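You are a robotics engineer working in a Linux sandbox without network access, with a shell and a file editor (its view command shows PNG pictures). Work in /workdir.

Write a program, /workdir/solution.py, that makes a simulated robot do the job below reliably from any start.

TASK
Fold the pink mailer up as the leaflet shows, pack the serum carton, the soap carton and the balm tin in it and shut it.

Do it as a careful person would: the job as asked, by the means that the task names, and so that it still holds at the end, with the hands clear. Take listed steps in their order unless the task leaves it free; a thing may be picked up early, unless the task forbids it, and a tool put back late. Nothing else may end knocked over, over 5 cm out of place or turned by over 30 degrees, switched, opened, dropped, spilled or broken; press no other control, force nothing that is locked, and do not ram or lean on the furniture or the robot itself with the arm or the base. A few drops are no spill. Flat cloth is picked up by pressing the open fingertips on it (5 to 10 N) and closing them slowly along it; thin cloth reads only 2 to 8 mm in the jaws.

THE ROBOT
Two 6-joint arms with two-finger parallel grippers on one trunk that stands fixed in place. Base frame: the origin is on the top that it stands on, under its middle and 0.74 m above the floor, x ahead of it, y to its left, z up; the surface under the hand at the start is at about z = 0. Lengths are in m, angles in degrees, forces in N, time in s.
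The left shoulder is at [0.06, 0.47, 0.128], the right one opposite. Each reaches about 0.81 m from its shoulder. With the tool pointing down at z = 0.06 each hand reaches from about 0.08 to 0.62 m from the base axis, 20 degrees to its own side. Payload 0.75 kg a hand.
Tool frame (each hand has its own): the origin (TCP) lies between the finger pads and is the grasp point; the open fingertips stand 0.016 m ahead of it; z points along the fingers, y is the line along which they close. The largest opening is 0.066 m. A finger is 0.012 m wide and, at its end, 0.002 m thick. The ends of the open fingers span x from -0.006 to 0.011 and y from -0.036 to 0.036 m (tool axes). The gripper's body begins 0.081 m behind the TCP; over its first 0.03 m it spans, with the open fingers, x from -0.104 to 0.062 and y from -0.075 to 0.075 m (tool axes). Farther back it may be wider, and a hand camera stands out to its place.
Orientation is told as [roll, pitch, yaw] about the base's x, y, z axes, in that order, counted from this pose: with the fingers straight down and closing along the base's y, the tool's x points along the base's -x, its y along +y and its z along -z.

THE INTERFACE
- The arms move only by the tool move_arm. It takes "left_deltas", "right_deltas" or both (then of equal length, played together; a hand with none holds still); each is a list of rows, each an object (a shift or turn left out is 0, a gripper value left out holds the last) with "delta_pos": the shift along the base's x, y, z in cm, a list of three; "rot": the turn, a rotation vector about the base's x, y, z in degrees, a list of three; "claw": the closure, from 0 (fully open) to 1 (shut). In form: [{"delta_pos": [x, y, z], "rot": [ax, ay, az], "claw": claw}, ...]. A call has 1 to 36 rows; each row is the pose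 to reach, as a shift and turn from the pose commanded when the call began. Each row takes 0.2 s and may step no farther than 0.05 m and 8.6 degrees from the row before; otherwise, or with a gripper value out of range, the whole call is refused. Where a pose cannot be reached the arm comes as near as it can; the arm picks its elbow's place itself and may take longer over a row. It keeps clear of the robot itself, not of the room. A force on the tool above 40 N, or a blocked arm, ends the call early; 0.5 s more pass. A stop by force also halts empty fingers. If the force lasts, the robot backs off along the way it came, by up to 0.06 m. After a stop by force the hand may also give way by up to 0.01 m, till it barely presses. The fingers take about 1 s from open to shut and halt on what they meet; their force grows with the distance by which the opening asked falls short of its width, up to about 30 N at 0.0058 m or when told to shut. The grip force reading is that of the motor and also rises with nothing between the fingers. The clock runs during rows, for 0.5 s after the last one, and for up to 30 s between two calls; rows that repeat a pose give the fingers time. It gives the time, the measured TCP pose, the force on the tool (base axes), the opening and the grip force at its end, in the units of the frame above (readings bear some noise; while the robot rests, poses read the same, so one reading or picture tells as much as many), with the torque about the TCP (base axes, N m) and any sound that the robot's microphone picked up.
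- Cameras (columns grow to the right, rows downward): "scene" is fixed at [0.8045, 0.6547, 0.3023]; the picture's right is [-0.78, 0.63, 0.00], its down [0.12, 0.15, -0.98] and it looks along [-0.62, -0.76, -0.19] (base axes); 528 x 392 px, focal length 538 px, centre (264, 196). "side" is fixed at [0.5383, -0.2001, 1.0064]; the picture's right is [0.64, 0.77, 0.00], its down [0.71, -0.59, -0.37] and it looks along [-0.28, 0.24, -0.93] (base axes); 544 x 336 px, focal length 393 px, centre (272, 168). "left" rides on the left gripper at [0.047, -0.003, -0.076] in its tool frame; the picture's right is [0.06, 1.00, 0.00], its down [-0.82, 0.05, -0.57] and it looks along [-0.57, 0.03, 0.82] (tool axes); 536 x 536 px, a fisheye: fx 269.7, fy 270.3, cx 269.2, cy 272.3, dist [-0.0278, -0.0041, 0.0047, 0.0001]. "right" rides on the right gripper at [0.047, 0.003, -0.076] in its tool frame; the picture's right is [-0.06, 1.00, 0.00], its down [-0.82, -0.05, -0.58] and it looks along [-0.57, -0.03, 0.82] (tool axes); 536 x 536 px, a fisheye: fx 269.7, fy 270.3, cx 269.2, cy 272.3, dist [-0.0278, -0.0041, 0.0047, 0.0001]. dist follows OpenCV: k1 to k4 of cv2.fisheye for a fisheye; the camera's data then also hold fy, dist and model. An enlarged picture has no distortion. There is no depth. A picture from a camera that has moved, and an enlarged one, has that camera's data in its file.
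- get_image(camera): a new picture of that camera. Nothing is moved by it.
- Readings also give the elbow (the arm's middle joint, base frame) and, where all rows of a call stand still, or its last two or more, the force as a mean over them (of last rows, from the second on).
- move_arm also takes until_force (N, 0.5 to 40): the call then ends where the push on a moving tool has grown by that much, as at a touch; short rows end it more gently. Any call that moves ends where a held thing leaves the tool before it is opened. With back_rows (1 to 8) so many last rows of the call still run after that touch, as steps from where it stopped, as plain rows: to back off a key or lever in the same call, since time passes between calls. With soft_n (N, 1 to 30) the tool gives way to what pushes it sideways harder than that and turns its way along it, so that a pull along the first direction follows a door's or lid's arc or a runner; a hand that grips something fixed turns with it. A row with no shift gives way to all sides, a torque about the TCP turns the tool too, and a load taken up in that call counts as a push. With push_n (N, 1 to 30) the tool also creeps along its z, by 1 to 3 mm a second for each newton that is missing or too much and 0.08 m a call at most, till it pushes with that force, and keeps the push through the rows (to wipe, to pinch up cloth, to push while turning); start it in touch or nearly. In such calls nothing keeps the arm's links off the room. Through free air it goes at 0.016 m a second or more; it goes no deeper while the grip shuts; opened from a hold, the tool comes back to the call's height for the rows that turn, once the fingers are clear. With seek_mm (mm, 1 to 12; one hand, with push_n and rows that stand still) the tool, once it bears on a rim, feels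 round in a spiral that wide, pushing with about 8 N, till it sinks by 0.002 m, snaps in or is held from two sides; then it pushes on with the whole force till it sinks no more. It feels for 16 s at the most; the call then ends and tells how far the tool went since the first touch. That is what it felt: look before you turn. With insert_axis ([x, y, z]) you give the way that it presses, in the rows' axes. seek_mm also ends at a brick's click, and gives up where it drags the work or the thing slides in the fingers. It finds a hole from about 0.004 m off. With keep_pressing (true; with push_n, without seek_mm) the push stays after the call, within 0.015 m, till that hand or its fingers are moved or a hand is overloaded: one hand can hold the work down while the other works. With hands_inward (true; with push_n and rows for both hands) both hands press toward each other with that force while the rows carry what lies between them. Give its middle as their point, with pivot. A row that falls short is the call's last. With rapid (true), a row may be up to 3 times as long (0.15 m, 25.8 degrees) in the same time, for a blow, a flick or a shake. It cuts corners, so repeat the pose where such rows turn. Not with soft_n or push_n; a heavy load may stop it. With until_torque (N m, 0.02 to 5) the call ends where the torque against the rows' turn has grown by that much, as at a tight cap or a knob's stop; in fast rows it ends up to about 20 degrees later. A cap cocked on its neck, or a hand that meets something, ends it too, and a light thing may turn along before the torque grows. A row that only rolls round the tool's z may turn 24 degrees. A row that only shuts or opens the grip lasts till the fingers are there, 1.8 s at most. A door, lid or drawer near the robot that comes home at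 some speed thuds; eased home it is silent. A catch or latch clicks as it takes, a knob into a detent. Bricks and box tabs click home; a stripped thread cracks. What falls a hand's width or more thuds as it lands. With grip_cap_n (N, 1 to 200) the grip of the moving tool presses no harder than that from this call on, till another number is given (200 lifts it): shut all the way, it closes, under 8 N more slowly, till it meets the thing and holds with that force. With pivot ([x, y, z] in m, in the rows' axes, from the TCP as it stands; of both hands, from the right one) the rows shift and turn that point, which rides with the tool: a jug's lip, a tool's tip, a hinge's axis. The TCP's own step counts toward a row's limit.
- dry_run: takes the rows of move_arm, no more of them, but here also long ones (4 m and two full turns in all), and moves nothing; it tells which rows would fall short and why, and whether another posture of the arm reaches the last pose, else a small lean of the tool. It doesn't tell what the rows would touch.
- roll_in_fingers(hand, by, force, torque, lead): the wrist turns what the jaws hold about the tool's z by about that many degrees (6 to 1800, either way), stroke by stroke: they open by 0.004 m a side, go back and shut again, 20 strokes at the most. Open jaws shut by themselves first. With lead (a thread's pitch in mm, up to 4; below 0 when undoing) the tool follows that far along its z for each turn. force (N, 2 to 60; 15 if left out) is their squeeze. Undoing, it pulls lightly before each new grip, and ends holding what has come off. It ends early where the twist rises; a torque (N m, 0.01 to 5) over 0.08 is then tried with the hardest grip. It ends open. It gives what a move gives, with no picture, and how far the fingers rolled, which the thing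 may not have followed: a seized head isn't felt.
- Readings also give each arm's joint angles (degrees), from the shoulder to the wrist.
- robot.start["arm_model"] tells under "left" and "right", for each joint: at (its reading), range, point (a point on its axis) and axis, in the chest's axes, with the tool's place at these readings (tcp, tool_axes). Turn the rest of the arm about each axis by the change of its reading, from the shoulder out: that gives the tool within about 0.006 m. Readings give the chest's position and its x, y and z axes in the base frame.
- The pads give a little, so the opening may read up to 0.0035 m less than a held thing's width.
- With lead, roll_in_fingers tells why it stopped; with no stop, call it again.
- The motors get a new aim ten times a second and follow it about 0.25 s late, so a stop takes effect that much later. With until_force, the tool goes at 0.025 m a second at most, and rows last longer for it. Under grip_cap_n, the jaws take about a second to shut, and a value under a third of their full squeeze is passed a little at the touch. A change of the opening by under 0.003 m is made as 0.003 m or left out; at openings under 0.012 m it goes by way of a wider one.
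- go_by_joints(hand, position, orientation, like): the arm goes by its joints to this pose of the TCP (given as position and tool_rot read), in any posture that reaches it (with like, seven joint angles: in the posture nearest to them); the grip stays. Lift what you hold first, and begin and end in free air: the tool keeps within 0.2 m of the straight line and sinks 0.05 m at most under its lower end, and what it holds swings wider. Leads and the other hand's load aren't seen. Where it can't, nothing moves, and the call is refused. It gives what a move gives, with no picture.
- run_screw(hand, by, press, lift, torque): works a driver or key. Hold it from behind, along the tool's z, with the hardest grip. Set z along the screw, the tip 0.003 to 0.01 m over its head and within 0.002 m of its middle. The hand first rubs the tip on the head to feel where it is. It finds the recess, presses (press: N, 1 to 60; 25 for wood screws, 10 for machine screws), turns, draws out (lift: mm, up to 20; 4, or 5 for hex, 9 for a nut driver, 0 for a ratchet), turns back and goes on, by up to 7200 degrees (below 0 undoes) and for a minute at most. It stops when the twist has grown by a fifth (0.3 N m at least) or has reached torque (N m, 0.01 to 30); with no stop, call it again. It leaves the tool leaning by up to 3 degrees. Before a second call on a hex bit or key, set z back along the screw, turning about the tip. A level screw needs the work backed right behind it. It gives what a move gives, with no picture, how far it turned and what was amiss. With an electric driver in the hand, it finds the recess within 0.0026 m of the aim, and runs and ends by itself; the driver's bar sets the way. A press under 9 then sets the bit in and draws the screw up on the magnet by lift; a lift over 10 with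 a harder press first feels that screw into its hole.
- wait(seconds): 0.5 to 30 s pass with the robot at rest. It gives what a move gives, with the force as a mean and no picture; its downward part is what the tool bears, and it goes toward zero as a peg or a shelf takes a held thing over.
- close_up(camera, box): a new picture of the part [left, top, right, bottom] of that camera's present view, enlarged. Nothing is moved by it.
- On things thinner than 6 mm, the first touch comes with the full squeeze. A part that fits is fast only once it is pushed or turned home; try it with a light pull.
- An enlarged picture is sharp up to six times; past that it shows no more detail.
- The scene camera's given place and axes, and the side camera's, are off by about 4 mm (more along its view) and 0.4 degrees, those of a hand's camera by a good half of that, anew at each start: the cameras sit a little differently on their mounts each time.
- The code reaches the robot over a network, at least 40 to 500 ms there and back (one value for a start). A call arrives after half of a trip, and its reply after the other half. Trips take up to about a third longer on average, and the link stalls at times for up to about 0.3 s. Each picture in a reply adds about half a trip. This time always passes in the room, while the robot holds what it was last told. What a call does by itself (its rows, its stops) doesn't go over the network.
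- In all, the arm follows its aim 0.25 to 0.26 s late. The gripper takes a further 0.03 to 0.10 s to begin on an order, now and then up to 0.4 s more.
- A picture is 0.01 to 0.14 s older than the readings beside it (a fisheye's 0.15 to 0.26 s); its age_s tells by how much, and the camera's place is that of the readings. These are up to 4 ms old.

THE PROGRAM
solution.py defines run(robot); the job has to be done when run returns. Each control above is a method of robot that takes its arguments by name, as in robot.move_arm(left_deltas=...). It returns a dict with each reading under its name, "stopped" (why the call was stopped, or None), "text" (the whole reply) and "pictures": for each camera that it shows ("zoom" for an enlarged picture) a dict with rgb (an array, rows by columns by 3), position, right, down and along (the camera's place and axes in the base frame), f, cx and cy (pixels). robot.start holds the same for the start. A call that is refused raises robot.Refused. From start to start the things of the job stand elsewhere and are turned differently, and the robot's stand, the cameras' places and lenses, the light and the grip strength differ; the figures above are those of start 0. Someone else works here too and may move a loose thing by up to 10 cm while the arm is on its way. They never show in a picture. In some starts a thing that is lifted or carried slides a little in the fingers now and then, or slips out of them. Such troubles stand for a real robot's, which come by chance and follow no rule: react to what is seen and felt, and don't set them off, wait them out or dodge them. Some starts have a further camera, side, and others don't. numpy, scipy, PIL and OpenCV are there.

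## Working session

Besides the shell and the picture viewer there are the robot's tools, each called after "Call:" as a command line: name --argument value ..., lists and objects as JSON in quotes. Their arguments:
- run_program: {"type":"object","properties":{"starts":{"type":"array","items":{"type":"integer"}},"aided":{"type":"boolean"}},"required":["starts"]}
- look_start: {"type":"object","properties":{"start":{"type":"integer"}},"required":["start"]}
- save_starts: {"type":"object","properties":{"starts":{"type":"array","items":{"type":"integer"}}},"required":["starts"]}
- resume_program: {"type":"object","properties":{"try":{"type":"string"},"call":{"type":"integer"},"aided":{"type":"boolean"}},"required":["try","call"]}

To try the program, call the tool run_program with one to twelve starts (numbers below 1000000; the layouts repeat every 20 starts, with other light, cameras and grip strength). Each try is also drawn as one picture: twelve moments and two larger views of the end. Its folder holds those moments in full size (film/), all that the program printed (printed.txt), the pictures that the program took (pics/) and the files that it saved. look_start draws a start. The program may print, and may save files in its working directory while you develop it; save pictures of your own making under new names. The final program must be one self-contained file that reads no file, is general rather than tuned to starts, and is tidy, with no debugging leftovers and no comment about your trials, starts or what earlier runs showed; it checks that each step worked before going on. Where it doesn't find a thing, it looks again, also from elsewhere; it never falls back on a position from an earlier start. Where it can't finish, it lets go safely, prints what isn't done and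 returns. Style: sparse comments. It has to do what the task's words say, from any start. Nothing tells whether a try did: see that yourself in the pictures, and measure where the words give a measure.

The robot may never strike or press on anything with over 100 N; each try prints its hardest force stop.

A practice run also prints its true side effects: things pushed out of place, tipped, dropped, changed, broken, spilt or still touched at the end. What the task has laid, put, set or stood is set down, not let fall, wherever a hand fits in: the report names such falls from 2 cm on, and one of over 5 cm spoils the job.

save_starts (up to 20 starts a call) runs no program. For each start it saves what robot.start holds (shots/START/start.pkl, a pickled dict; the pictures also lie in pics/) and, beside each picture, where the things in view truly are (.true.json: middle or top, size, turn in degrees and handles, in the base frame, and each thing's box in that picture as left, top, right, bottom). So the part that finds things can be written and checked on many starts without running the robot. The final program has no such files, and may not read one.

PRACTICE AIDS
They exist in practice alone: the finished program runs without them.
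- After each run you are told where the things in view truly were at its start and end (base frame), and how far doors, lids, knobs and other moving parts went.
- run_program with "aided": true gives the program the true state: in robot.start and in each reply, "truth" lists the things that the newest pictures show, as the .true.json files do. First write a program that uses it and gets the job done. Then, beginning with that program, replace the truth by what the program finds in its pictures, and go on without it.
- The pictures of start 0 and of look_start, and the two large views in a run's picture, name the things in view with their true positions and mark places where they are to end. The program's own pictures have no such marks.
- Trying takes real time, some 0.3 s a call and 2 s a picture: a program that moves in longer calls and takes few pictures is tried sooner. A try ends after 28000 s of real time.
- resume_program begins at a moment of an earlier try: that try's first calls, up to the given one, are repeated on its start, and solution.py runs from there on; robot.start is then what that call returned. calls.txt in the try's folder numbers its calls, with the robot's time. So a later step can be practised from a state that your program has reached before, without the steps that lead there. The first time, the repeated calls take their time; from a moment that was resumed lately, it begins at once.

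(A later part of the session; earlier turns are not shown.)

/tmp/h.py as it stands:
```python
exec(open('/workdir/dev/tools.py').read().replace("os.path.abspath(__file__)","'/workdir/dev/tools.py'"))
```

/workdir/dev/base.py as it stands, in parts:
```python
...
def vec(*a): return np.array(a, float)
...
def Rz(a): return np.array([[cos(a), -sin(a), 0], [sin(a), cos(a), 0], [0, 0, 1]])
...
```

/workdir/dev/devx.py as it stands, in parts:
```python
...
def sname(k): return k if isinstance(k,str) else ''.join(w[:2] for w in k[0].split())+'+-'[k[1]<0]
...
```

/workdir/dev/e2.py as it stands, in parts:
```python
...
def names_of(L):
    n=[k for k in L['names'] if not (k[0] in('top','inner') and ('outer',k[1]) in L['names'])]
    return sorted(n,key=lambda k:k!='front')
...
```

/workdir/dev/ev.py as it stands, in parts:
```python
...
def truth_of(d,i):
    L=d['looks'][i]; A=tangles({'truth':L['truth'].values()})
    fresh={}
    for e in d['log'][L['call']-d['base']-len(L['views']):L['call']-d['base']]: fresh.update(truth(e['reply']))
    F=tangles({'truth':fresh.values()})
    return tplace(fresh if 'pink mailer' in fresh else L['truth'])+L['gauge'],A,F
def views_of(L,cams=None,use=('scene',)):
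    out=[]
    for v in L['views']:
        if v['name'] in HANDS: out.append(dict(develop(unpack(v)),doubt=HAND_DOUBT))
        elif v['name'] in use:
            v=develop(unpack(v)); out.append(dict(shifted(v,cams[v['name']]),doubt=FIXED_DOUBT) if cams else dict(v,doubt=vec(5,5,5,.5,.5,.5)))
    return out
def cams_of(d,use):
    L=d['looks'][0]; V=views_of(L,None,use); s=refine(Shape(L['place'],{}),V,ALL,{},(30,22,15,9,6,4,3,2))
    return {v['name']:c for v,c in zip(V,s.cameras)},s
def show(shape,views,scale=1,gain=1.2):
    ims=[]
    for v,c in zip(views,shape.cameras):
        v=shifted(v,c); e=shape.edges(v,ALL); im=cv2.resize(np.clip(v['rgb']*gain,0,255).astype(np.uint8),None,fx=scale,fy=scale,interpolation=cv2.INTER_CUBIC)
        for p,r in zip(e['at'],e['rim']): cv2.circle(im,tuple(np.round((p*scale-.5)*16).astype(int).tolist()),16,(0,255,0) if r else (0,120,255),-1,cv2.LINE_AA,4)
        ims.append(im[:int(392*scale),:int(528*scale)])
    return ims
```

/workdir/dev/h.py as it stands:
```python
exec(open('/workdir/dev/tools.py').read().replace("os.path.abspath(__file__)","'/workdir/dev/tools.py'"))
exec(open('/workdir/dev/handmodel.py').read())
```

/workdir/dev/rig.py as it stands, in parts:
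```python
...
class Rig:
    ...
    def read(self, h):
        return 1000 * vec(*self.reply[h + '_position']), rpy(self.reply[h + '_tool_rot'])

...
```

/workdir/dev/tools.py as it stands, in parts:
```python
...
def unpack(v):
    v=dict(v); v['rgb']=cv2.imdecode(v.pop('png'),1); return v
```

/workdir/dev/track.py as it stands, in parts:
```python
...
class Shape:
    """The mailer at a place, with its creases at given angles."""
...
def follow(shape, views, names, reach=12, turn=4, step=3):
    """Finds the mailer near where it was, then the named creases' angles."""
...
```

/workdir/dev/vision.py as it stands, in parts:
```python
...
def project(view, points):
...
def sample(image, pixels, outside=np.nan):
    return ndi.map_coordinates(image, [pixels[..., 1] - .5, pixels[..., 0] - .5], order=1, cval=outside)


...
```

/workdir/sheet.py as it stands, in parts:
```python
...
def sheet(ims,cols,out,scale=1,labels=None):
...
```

```bash
cd /workdir; (python3 dev/e2.py q 065_start24 065_start29 065_start31 065_start35 064_start25 064_start33 064_start24 064_start26 064_start29 064_start31 064_start35 > /tmp/o1.txt 2>&1 &  python3 dev/e2.py q 063_start1 063_start3 063_start7 063_start10 063_start12 063_start14 063_start16 > /tmp/o2.txt 2>&1; wait); cat /tmp/o1.txt /tmp/o2.txt
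```

```text
065_start24 {'scene': array([-4. ,  1.8,  3. ,  0.2, -0.2, -0.1])} [199, 163] [202, 166]
! 18 close_side_left l [0.4 0.8 0.1] ou+ 89/89? in+ 79/179? [88, 100] [93, 136] 0.7s
! 24 close_side_right r [-1.2  1.9  0.2] ou- 89/89? in- 135/179? [91, 124] [93, 125] 0.7s
mean [-0.5  1.   0.1] rms [0.5 0.9 0.2]
065_start29 {'scene': array([-7.2, -7.5,  2.5,  0. , -0.1, -0.3])} [196, 251] [196, 254]
! 18 close_side_left l [ 0.4 -2.2  0.4] ou+ 89/89? in+ 117/179? [82, 107] [99, 127] 0.7s
! 23 crease_side_right r [-1.7 -0.6  0.2] ou- 35/38? in- 105/81 [88, 120] [111, 162] 0.8s
! 24 close_side_right r [-0.7 -0.3  0.2] ou- 89/89? in- 134/179? [86, 130] [94, 137] 0.7s
! 34 pack_serum l [-3.5 -2.2 -0.1]  [30, 103] [53, 132] 0.1s
! 42 shut r [-1.6 -1.6  0.1] lid 84/91? [101, 110] [138, 142] 0.2s
mean [-0.6 -0.5 -0. ] rms [0.7 0.7 0.2]
065_start31 {'scene': array([-3.4,  2.4,  0.1, -0.3, -0.3,  0.4])} [197, 204] [199, 220]
! 17 close_side_left l [ 1.3  0.6 -0.2] ou+ 89/89? in+ 134/179? [93, 113] [96, 139] 0.7s
! 23 close_side_right r [-0.2 -1.4  0.2] ou- 89/89? in- 107/179? [83, 120] [98, 135] 0.7s
! 35 fold_tuck r [-1.2 -0.6  0.5] tuck 33/55 [109, 133] [114, 137] 0.1s
! 37 fold_wing_right l [ 0.3  0.  -0.2] tuck 42/52? [116, 124] [123, 129] 0.1s
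! 40 fold_wing_left r [-0.3  0.7  0.1] tuck 32/52? [112, 130] [123, 137] 0.1s
mean [ 0.  -0.6  0. ] rms [0.8 1.2 0.2]
065_start35 {'scene': array([-7.3, -2.2,  2.1, -0.1, -0.2,  0.4])} [195, 181] [198, 183]
! 18 close_side_left l [ 0.6 -3.8 -0. ] ou+ 89/89? in+ 108/179? [73, 71] [100, 131] 0.7s
mean [ 0.6 -2.  -0.1] rms [0.5 1.1 0.2]
064_start25 {'scene': array([-0.7, -0.4, -0.7, -0.3, -0. , -0.3])} [205, 166] [206, 169]
! 18 close_side_left r [-0.  -0.4  0.6] ou+ 43/50 [152, 87] [177, 132] 0.6s
mean [-0.3 -0.2  0.3] rms [0.6 0.3 0.2]
064_start33 {'scene': array([ 1.1, -4.3,  0.3,  0.3,  0.1,  0.3])} [200, 239] [202, 259]
! 20 close_side_left r [-1.5 -2.3  0.7] ou+ 64/50 [129, 93] [164, 169] 0.6s
mean [-0.6 -1.2  0.4] rms [0.4 0.7 0.1]
064_start24 {'scene': array([-4. ,  2. ,  2.8,  0.2, -0.2, -0.1])} [197, 163] [199, 166]
! 18 close_side_left r [0.1 0.9 0.2] ou+ 44/51 [144, 118] [170, 183] 0.6s
mean [-0.2  0.9  0.1] rms [0.3 0.5 0.2]
064_start26 {'scene': array([ 6.3, -1. , -0.1, -0.3,  0.1, -0.7])} [199, 170] [201, 186]
! 18 close_side_left r [-1.1  0.9  0.3] ou+ 42/50 [149, 76] [175, 113] 0.6s
mean [-1.2  0.8  0.5] rms [0.5 0.7 0.1]
064_start29 {'scene': array([-7.4, -7.6,  2.3,  0. , -0.1, -0.3])} [195, 253] [196, 254]
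! 18 close_side_left r [-1.3 -0.9  0.2] ou+ 36/50 [152, 93] [189, 147] 0.6s
! 22 close_side_left r [-0.9 -0.4  0.1] ou+ 36/50 [150, 89] [189, 138] 0.6s
mean [-0.6 -0.4  0.1] rms [0.5 0.5 0.1]
064_start31 {'scene': array([-3.2,  2.5, -0.1, -0.3, -0.3,  0.4])} [199, 204] [200, 220]
mean [ 0.5 -1.   0.1] rms [0.6 1.2 0.1]
064_start35 {'scene': array([-6.9, -2.3,  2. , -0.1, -0.2,  0.3])} [197, 181] [199, 183]
! 20 close_side_left r [-0.1 -3.   0.2] ou+ 58/50 [146, 76] [176, 121] 0.6s
mean [ 0.9 -1.1 -0.1] rms [0.4 0.8 0.2]
063_start1 {'scene': array([-6.4, -1.6,  3.3, -0.2, -0.1,  0. ])} [196, 221] [199, 227]
! 18 fold_back l [ -6.2 -12.3   0.3] back 102/29 [52, 6] [104, 155] 0.2s
! 19 close_side_left l [ -6.8 -13.7   0.3] back 105/29 [56, 7] [110, 157] 0.2s
! 21 close_side_left r [ 7.1 -5.  -0.5] ou+ 6/38 [69, 22] [145, 187] 0.7s
! 22 close_side_left l [-2.1  2.8  3.1] back 0/25? [59, 53] [149, 215] 0.2s
! 24 close_side_left r [ 1.8 -6.  -1.4] ou+ 0/39 [39, 5] [126, 155] 0.7s
! 40 lift_side_right r [-1.1 -1.3  0.3] in- 16/41? [149, 134] [159, 161] 0.2s
! 54 fold_tuck r [-1.1 -0.2  0.4] tuck 45/56 [105, 138] [112, 151] 0.1s
! 56 fold_wing_right l [ 2.7  0.2 -0.5] tuck 32/53? [98, 134] [125, 148] 0.1s
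! 59 fold_wing_left r [-0.2  0.8  0.1] tuck 32/53? [113, 132] [123, 145] 0.2s
mean [ 0.2 -0.8  0.1] rms [2.1 2.5 0.5]
063_start3 {'scene': array([-4.1, -2. ,  2.6,  0. , -0.2, -0.4])} [199, 163] [202, 165]
! 19 fold_back l [ -1.2 -11.8   3.9] back 85/30 [27, 24] [115, 84] 0.2s
! 20 close_side_left l [-6.7 14.5  0.4] back 29/30 [53, 30] [120, 122] 0.2s
! 22 close_side_left r [ 4.  -4.8 -2. ] ou+ 0/38 [35, 17] [124, 107] 0.6s
! 23 close_side_left r [ 0.8 -2.8  3.2]  [79, 53] [183, 169] 0.1s
! 24 close_side_left r [-8.7 -8.3  0.4]  [63, 48] [179, 164] 0.1s
! 25 close_side_left r [-8.9 -8.2  0.5]  [64, 48] [180, 164] 0.1s
! 26 close_side_left l [ -0.9 -14.7   0.8] back 101/28? [54, 38] [158, 120] 0.2s
! 28 close_side_left r [ 0.  -6.5 -0.5] ou+ 0/39 [44, 20] [128, 105] 0.7s
! 30 close_side_left r [-5.2 -8.5  0.2]  [59, 46] [182, 175] 0.1s
! 34 close_side_left r [ -7.  -10.4   0.4] ou+ 17/40 [49, 33] [146, 113] 0.6s
mean [-0.2 -1.2  0.4] rms [2.6 4.5 0.8]
063_start7 {'scene': array([-3.3, -6.2,  0.6, -0.4, -0.1, -0.1])} [194, 139] [197, 143]
! 19 fold_back l [-11.6  -4.6  -0.1] back 0/29 [54, 1] [139, 125] 0.2s
! 20 close_side_left l [-13.   -4.6  -0.2] back 0/29 [54, 2] [137, 119] 0.2s
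! 27 lift_side_right r [-1.   1.2  0. ] in- 16/39? [153, 161] [163, 169] 0.1s
! 28 lift_side_right r [-0.5  0.7  0.2] in- 18/41? [149, 163] [160, 172] 0.1s
! 46 fold_wing_left l [-3.5 -2.6 -0.5] wi+ 86/88 [107, 134] [120, 150] 0.1s
mean [-0.8  0.8  0. ] rms [2.4 1.3 0.2]
063_start10 {'scene': array([-1. , -0.4, -1.8,  0. , -0.1, -0.1])} [194, 191] [198, 194]
! 20 fold_back l [ -9.7 -22.7   0. ] back 104/30 [41, 0] [82, 112] 0.2s
! 21 close_side_left l [ -7.7 -12.8   1.3] back 102/30 [49, 0] [124, 120] 0.2s
! 23 close_side_left r [ 0.6 -4.8 -0.7] ou+ 29/43 [54, 6] [182, 132] 0.7s
! 24 close_side_left l [-8.2 -3.2  0.1] back 3/25? [47, 16] [160, 182] 0.2s
! 26 close_side_left r [ 0.6 -5.7 -1. ] ou+ 33/43 [54, 4] [182, 156] 0.7s
! 32 close_side_left l [0.  0.5 0.6] ou+ 51/64? [101, 121] [126, 135] 0.6s
! 33 close_side_left l [ 0.  -1.2  0.5] ou+ 50/56? [92, 118] [131, 134] 0.6s
mean [-0.1 -0.8  0.3] rms [2.5 4.3 0.4]
063_start12 {'scene': array([3.7, 1.3, 4.3, 0.1, 0.5, 0.2])} [206, 189] [207, 190]
! 20 fold_back l [14.6  3.  -5.8] back 91/29 [5, 16] [104, 160] 0.2s
! 21 close_side_left l [3.  0.3 0.7] back 0/29 [61, 76] [164, 198] 0.2s
! 23 close_side_left r [ 9.  -2.6 -0.9] ou+ 0/41 [66, 20] [127, 149] 0.6s
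! 24 close_side_left r [ 0.8 -4.9  3.4]  [47, 28] [187, 171] 0.1s
! 25 close_side_left r [ 1.  -7.6  3.8]  [72, 28] [184, 168] 0.1s
! 26 close_side_left r [ 1.6 -8.3  3.9]  [64, 30] [185, 169] 0.1s
! 27 close_side_left l [ 0.8 -4.5  1.2] back 22/27? [56, 15] [167, 173] 0.2s
! 29 close_side_left r [-2.8 -5.1 -0.8] ou+ 0/41 [41, 6] [134, 137] 0.6s
! 30 close_side_left r [ 0.8 -5.4  4.1]  [67, 28] [185, 172] 0.1s
! 35 close_side_left r [-0.6 -7.  -0.6] ou+ 89/42 [44, 4] [129, 151] 0.6s
! 41 close_side_left r [21.1  3.2 -0.5] ou+ 0/42 [37, 21] [108, 143] 0.6s
mean [ 0.  -0.2  0. ] rms [4.  2.4 1.4]
063_start14 {'scene': array([ 3.4, -2.4,  1.9, -0. , -0.6, -0. ])} [201, 183] [201, 187]
! 19 fold_back l [3.5 1.4 2.2] back 5/31 [40, 20] [113, 206] 0.2s
! 20 close_side_left l [-10.  -14.6   0.5] back 102/31 [51, 1] [123, 149] 0.2s
! 22 close_side_left r [-12.5  -2.3 -11.1] ou+ 96/39 [19, 4] [136, 172] 0.6s
! 35 close_side_left r [20.8  4.6 -1. ] ou+ 0/48 [41, 11] [129, 96] 0.6s
mean [-1.   1.2  0.2] rms [4.  2.5 1.7]
063_start16 {'scene': array([-0.1, -2.8,  0.5, -0.2, -0.1,  0.3])} [204, 120] [205, 122]
! 19 fold_back l [7.4 3.1 1.2] back -1/29 [35, 7] [122, 136] 0.2s
! 20 close_side_left l [-10.8  -5.8   0.2] back 79/29 [43, 2] [128, 135] 0.2s
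! 22 close_side_left r [ 8.5 -1.9 -0.8] ou+ 24/43 [71, 11] [148, 142] 0.6s
! 23 close_side_left r [ 1.5 -3.5  3.2]  [72, 1] [184, 138] 0.1s
! 24 close_side_left r [-9.1 -6.6  0.4]  [52, 0] [181, 129] 0.1s
! 25 close_side_left r [-0.3 -1.7  4.2]  [71, 2] [182, 131] 0.1s
! 26 close_side_left l [ -0.9 -14.4   1.6] back 104/27? [47, 0] [112, 118] 0.2s
! 28 close_side_left r [ 8.6 -0.7 -0.5] ou+ 30/43 [79, 1] [176, 150] 0.6s
! 29 close_side_left r [-0.1 -2.9  4.1]  [73, 4] [179, 122] 0.1s
! 34 close_side_left r [22.2  3.1 -0.8] ou+ 28/43 [53, 0] [173, 130] 0.7s
! 40 close_side_left r [22.1  3.8 -1.2] ou+ 25/44 [52, 1] [155, 128] 0.6s
mean [ 0.2 -0.   0.3] rms [5.5 2.8 1. ]
```

```bash
cd /workdir; cat > /tmp/e3.py <<'E'
exec(open('/workdir/dev/e2.py').read().split("if __name__")[0])
ims=[]
for pat,i in eval(sys.argv[1]):
    d=dev(pat); cams,_=cams_of(d,('scene',)); L=d['looks'][i]; V=views_of(L,cams)
    s=follow(Shape(L['place'],L['angles']),V,names_of(L)); ims+=show(s,V,1)
    print({sname(k):round(v) for k,v in L['angles'].items()}); print({sname(k):round(v) for k,v in truth_of(d,i)[1].items()})
sheet(ims,4,'/workdir/v/a.png',.8)
E
python3 /tmp/e3.py "[('065_start31',35),('065_start31',37),('063_start1',18),('063_start1',21),('065_start29',42),('065_start29',23)]"
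```

```text
{'front': 89, 'frea+': 94, 'frea-': 94, 'baea-': 92, 'baea+': 93, 'in+': 90, 'ou+': 90, 'to+': 90, 'back': 91, 'in-': 90, 'ou-': 90, 'to-': 90, 'tuck': 55}
{'front': 89, 'frea+': 90, 'ou+': 90, 'frea-': 90, 'to+': 82, 'in+': 98, 'ou-': 90, 'back': 90, 'baea+': 90, 'to-': 92, 'in-': 88, 'baea-': 90, 'wi-': 0, 'lid': 1, 'tuck': 55, 'wi+': -1}
{'front': 89, 'frea+': 94, 'frea-': 94, 'baea-': 92, 'baea+': 93, 'in+': 90, 'ou+': 90, 'to+': 90, 'back': 91, 'in-': 90, 'ou-': 90, 'to-': 90, 'tuck': 55, 'wi-': 92}
{'front': 89, 'frea+': 90, 'ou+': 90, 'frea-': 90, 'to+': 82, 'in+': 98, 'ou-': 90, 'back': 90, 'baea+': 90, 'to-': 92, 'in-': 88, 'baea-': 90, 'wi-': 92, 'lid': 0, 'tuck': 52, 'wi+': -1}
{'front': 87, 'frea+': 95, 'frea-': 94, 'baea-': 93, 'baea+': 93, 'in+': 30, 'ou+': 37, 'to+': 49, 'back': 35}
{'frea+': 88, 'ou+': 38, 'to+': 49, 'front': 88, 'in+': 30, 'baea+': 93, 'back': 30, 'frea-': 94, 'ou-': 0, 'wi+': 0, 'lid': 0, 'in-': 0, 'to-': 0, 'baea-': 90, 'wi-': 0, 'tuck': 0}
{'front': 87, 'frea+': 95, 'frea-': 94, 'baea-': 93, 'baea+': 93, 'in+': 30, 'ou+': 37, 'to+': 49, 'back': 68}
{'frea+': 88, 'ou+': 39, 'to+': 49, 'front': 86, 'in+': 29, 'baea+': 93, 'back': 25, 'frea-': 94, 'ou-': 1, 'wi+': 0, 'lid': 0, 'in-': 0, 'to-': 0, 'baea-': 89, 'wi-': 0, 'tuck': 0}
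{'front': 89, 'frea+': 95, 'frea-': 88, 'baea-': 94, 'baea+': 94, 'in+': 90, 'ou+': 90, 'to+': 90, 'back': 90, 'in-': 90, 'ou-': 90, 'to-': 90, 'tuck': 90, 'wi-': 94, 'wi+': 93, 'lid': 90}
{'front': 89, 'frea+': 90, 'ou+': 90, 'to+': 83, 'frea-': 90, 'in+': 96, 'back': 91, 'ou-': 90, 'baea+': 90, 'to-': 92, 'in-': 88, 'baea-': 90, 'wi-': 94, 'lid': 91, 'tuck': 88, 'wi+': 93, 'panel lamp button': 0}
{'front': 89, 'frea+': 95, 'frea-': 88, 'baea-': 94, 'baea+': 94, 'in+': 90, 'ou+': 90, 'to+': 90, 'back': 90, 'in-': 24, 'ou-': 41, 'to-': 56}
{'front': 89, 'frea+': 90, 'ou+': 90, 'to+': 82, 'frea-': 89, 'in+': 98, 'back': 89, 'ou-': 39, 'baea+': 90, 'to-': 56, 'in-': 25, 'baea-': 89, 'wi-': 0, 'lid': 0, 'tuck': 0, 'wi+': -1, 'panel lamp button': 0}
```

View /workdir/v/a.png

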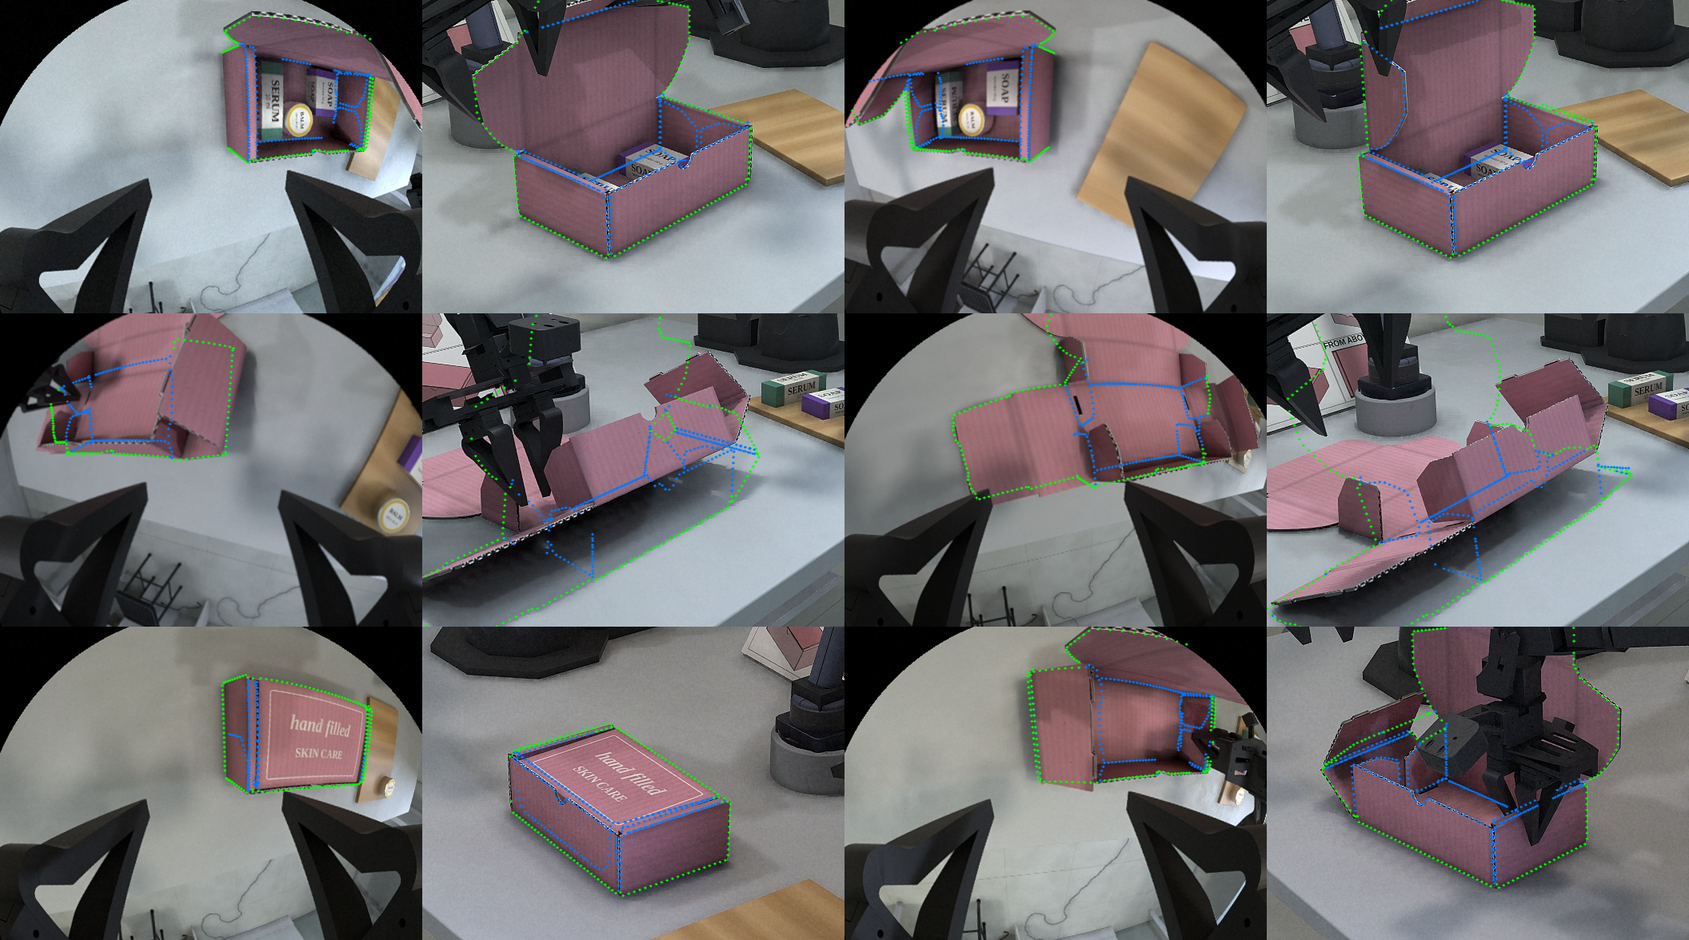

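```bash
cd /workdir; cat > /tmp/e4.py <<'E'
exec(open('/workdir/dev/ev.py').read())
ims=[]
for pat in ['065_start24','065_start29','063_start7']:
    d=dev(pat)
    for L in d['looks']:
        if L['tag']=='item' and L['names'][0]!='soap carton':
            ims+=[np.clip(unpack(v)['rgb'][:392,:528]*1.1,0,255).astype(np.uint8) for v in L['views'][:2]]; print(L['truth'][L['names'][0]])
sheet(ims,4,'/workdir/v/a.png',.85)
E
python3 /tmp/e4.py
```

```text
{'name': 'balm tin', 'centre': [0.341, 0.213, 0.02], 'size': [0.048, 0.048, 0.022], 'yaw': 85.0, 'tilt': 0, 'foot_top_z': [0.009, 0.031]}
{'name': 'serum carton', 'centre': [0.198, 0.23, 0.024], 'size': [0.096, 0.029, 0.029], 'yaw': 88.0, 'tilt': 0, 'foot_top_z': [0.009, 0.038]}
{'name': 'balm tin', 'centre': [0.341, 0.223, 0.02], 'size': [0.048, 0.048, 0.022], 'yaw': 89.0, 'tilt': 0, 'foot_top_z': [0.009, 0.031]}
{'name': 'serum carton', 'centre': [0.197, 0.23, 0.024], 'size': [0.096, 0.029, 0.029], 'yaw': 92.0, 'tilt': 0, 'foot_top_z': [0.009, 0.038]}
{'name': 'balm tin', 'centre': [0.35, 0.244, 0.02], 'size': [0.048, 0.048, 0.022], 'yaw': 111.0, 'tilt': 0, 'foot_top_z': [0.009, 0.031]}
{'name': 'serum carton', 'centre': [0.215, 0.195, 0.024], 'size': [0.096, 0.029, 0.029], 'yaw': 114.0, 'tilt': 0, 'foot_top_z': [0.009, 0.038]}
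```

View /workdir/v/a.png

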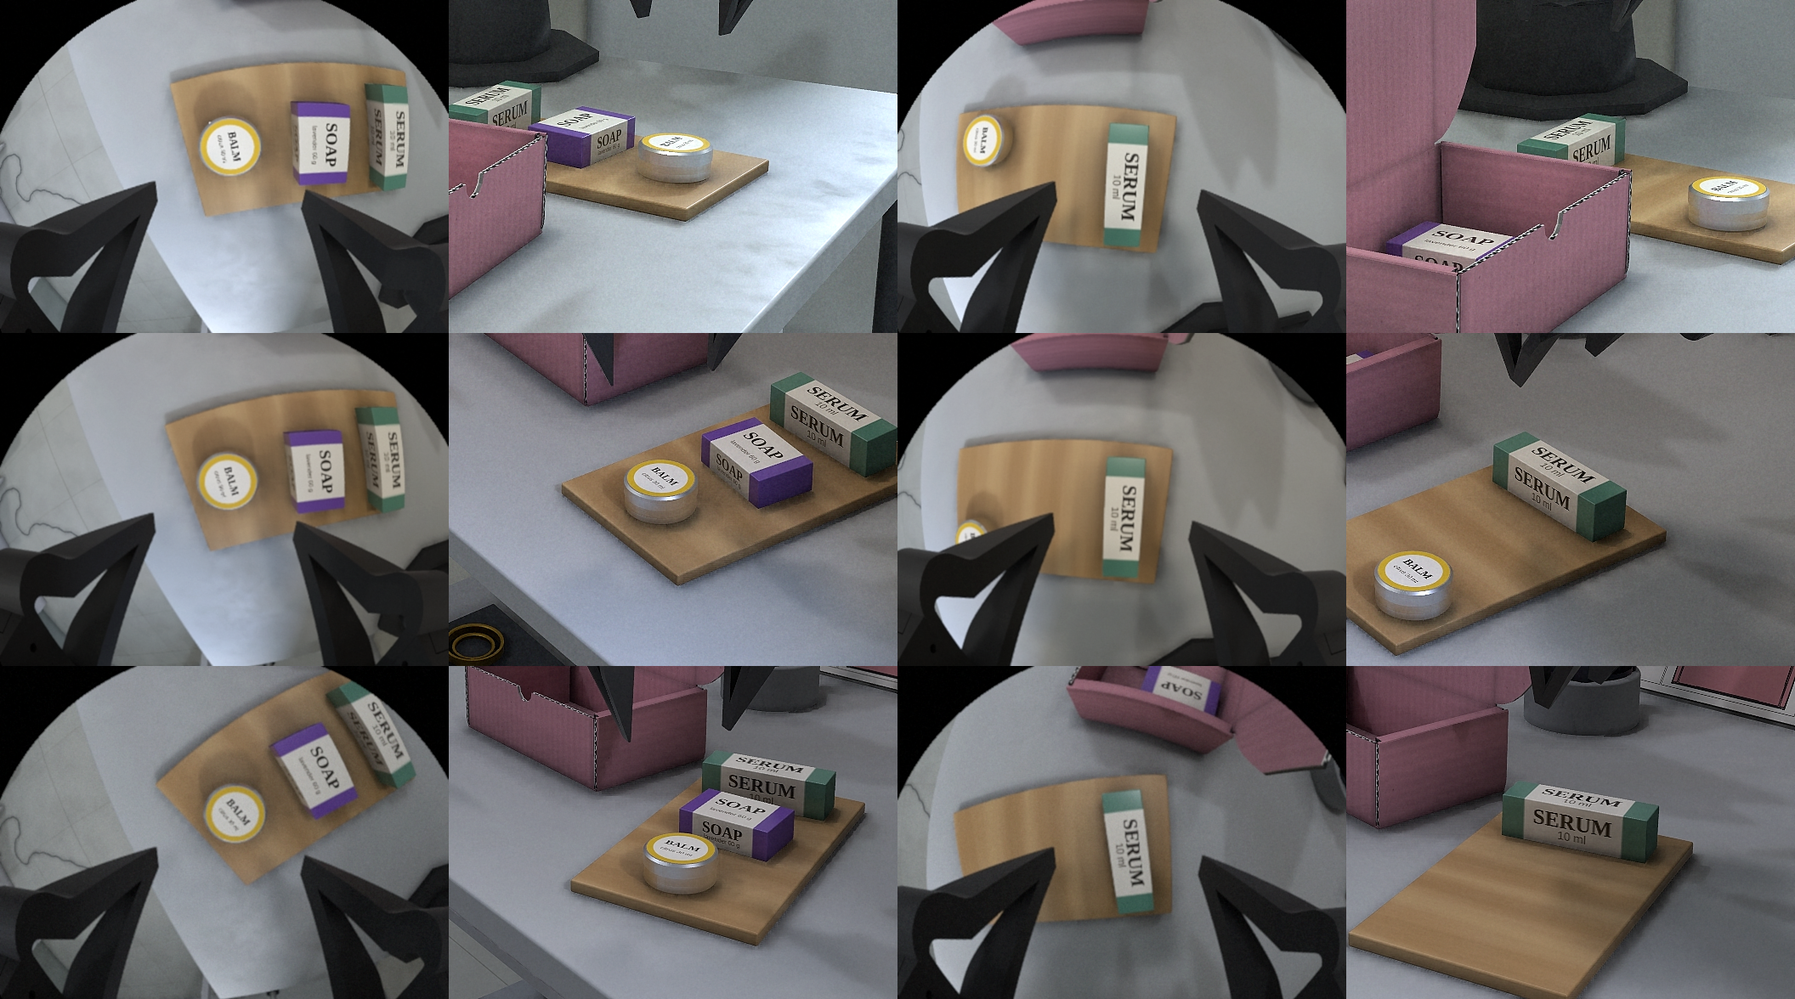

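```bash
cd /workdir; cat > /tmp/e5.py <<'E'
exec(open('/workdir/dev/ev.py').read())
ims=[]
def chroma(view):
    rgb = cv2.GaussianBlur(view['rgb'].astype(np.float32), (0, 0), .7) + 6
    red, blue, light = np.log(rgb[..., 0] / rgb[..., 1]), np.log(rgb[..., 2] / rgb[..., 1]), rgb.mean(2)
    lit = light > .6 * np.percentile(light, 85)
    grey = lit & (red < np.percentile(red[lit], 5) + .2)
    return red - np.median(red[grey]), blue - np.median(blue[grey]), light/np.percentile(light[lit],60)
for pat in ['065_start24','065_start26','065_start29','065_start31','063_start1','063_start7']:
    d=dev(pat)
    for j,L in enumerate(d['looks']):
        if L['tag']=='item':
            n=L['names'][0]; t=L['truth'][n]; v=unpack(L['views'][0]); c=1000*vec(*t['centre']); c[2]=1000*t['foot_top_z'][1]; c[:2]+=L['gauge'][:2]
            a,b=np.meshgrid(np.arange(-60,60,.25),np.arange(-35,35,.25)); X=c+np.stack([a,b,0*a],-1)@Rz(t['yaw']).T
            at=project(v,X); im=np.stack([sample(v['rgb'][...,k].astype(float),at,0) for k in range(3)],-1).astype(np.uint8)
            for g in range(0,480,40): im[135:145,g]=(255,0,0)
            if pat in('065_start24','065_start26','065_start29'): ims.append(im)
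            pts={'balm tin':[(0,20.5),(0,-20.5),(20.5,0),(0,15),(40,0)],'soap carton':[(30,0),(-30,0),(20,17),(50,0)],'serum carton':[(41,0),(-41,0),(30,10),(0,25)]}[n]
            out=''
            for v in L['views'][:2]:
                v=unpack(v); r,bl,li=chroma(v); at=project(v,c+vec(*[(*p,0) for p in pts])@Rz(t['yaw']).T)
                if v['name']=='left': out+=' '.join('(%.2f %.2f %.1f)'%x for x in zip(sample(r,at),sample(bl,at),sample(li,at)))
            print(pat,n[:5],out)
sheet(ims,3,'/workdir/v/a.png',1)
d=dev('065_start26'); ims=[np.clip(unpack(v)['rgb'][:480,:528]*1.1,0,255).astype(np.uint8) for i in (28,31,34) for v in d['looks'][i]['views'][:1]]
sheet(ims,3,'/workdir/v/b.png',1)
E
python3 /tmp/e5.py
```

```text
065_start24 balm  (0.19 -0.97 0.9) (0.17 -0.81 1.0) (0.16 -0.67 1.0) (0.03 -0.03 1.4) (0.17 -0.24 1.0)
065_start24 soap  (0.37 0.72 0.7) (0.20 0.42 0.9) (0.03 -0.05 1.3) (0.19 -0.25 0.8)
065_start24 serum (-0.40 -0.13 0.6) (-0.21 -0.09 0.9) (0.03 -0.05 1.4) (0.23 -0.34 0.7)
065_start26 balm  (0.13 -0.16 0.7) (0.10 -0.26 1.2) (0.17 -0.69 1.0) (0.15 -0.52 1.1) (0.18 -0.25 0.9)
065_start26 soap  (0.37 0.72 0.7) (0.19 0.40 0.9) (0.04 -0.04 1.4) (0.20 -0.28 0.7)
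065_start26 serum (-0.41 -0.14 0.6) (-0.21 -0.09 0.9) (0.05 -0.06 1.1) (0.23 -0.33 0.7)
065_start29 balm  (0.19 -0.95 0.9) (0.17 -0.81 0.9) (0.18 -0.80 0.9) (0.03 -0.03 1.3) (0.17 -0.22 0.9)
065_start29 soap  (0.37 0.73 0.7) (0.23 0.47 0.9) (0.03 -0.04 1.3) (0.21 -0.26 0.7)
065_start29 serum (-0.41 -0.14 0.6) (-0.21 -0.09 0.9) (0.02 -0.05 1.4) (0.23 -0.33 0.7)
065_start31 balm  (0.17 -0.69 0.9) (0.18 -1.01 0.9) (0.18 -0.86 0.9) (0.03 -0.05 1.4) (0.16 -0.24 0.9)
065_start31 soap  (0.36 0.73 0.7) (0.19 0.40 0.9) (0.03 -0.05 1.3) (0.21 -0.26 0.8)
065_start31 serum (-0.41 -0.14 0.6) (-0.22 -0.09 0.9) (0.03 -0.04 1.2) (0.22 -0.35 0.6)
063_start1 balm  (0.21 -0.26 0.6) (0.03 -0.03 1.4) (0.18 -0.86 1.0) (0.17 -0.62 1.0) (0.17 -0.25 0.9)
063_start1 soap  (0.37 0.72 0.7) (0.20 0.36 0.9) (0.15 -0.18 0.7) (0.22 -0.29 0.7)
063_start1 serum (-0.40 -0.14 0.6) (-0.22 -0.09 0.9) (0.18 -0.24 0.6) (0.23 -0.32 0.7)
063_start7 balm  (0.12 -0.38 1.1) (0.10 -0.13 0.8) (0.19 -0.89 0.9) (0.03 -0.04 1.3) (0.20 -0.27 0.8)
063_start7 soap  (0.37 0.72 0.7) (0.22 0.49 0.9) (0.03 -0.05 1.3) (0.23 -0.29 0.7)
063_start7 serum (-0.40 -0.14 0.7) (-0.24 -0.08 1.0) (0.03 -0.05 1.4) (0.22 -0.31 0.8)
```

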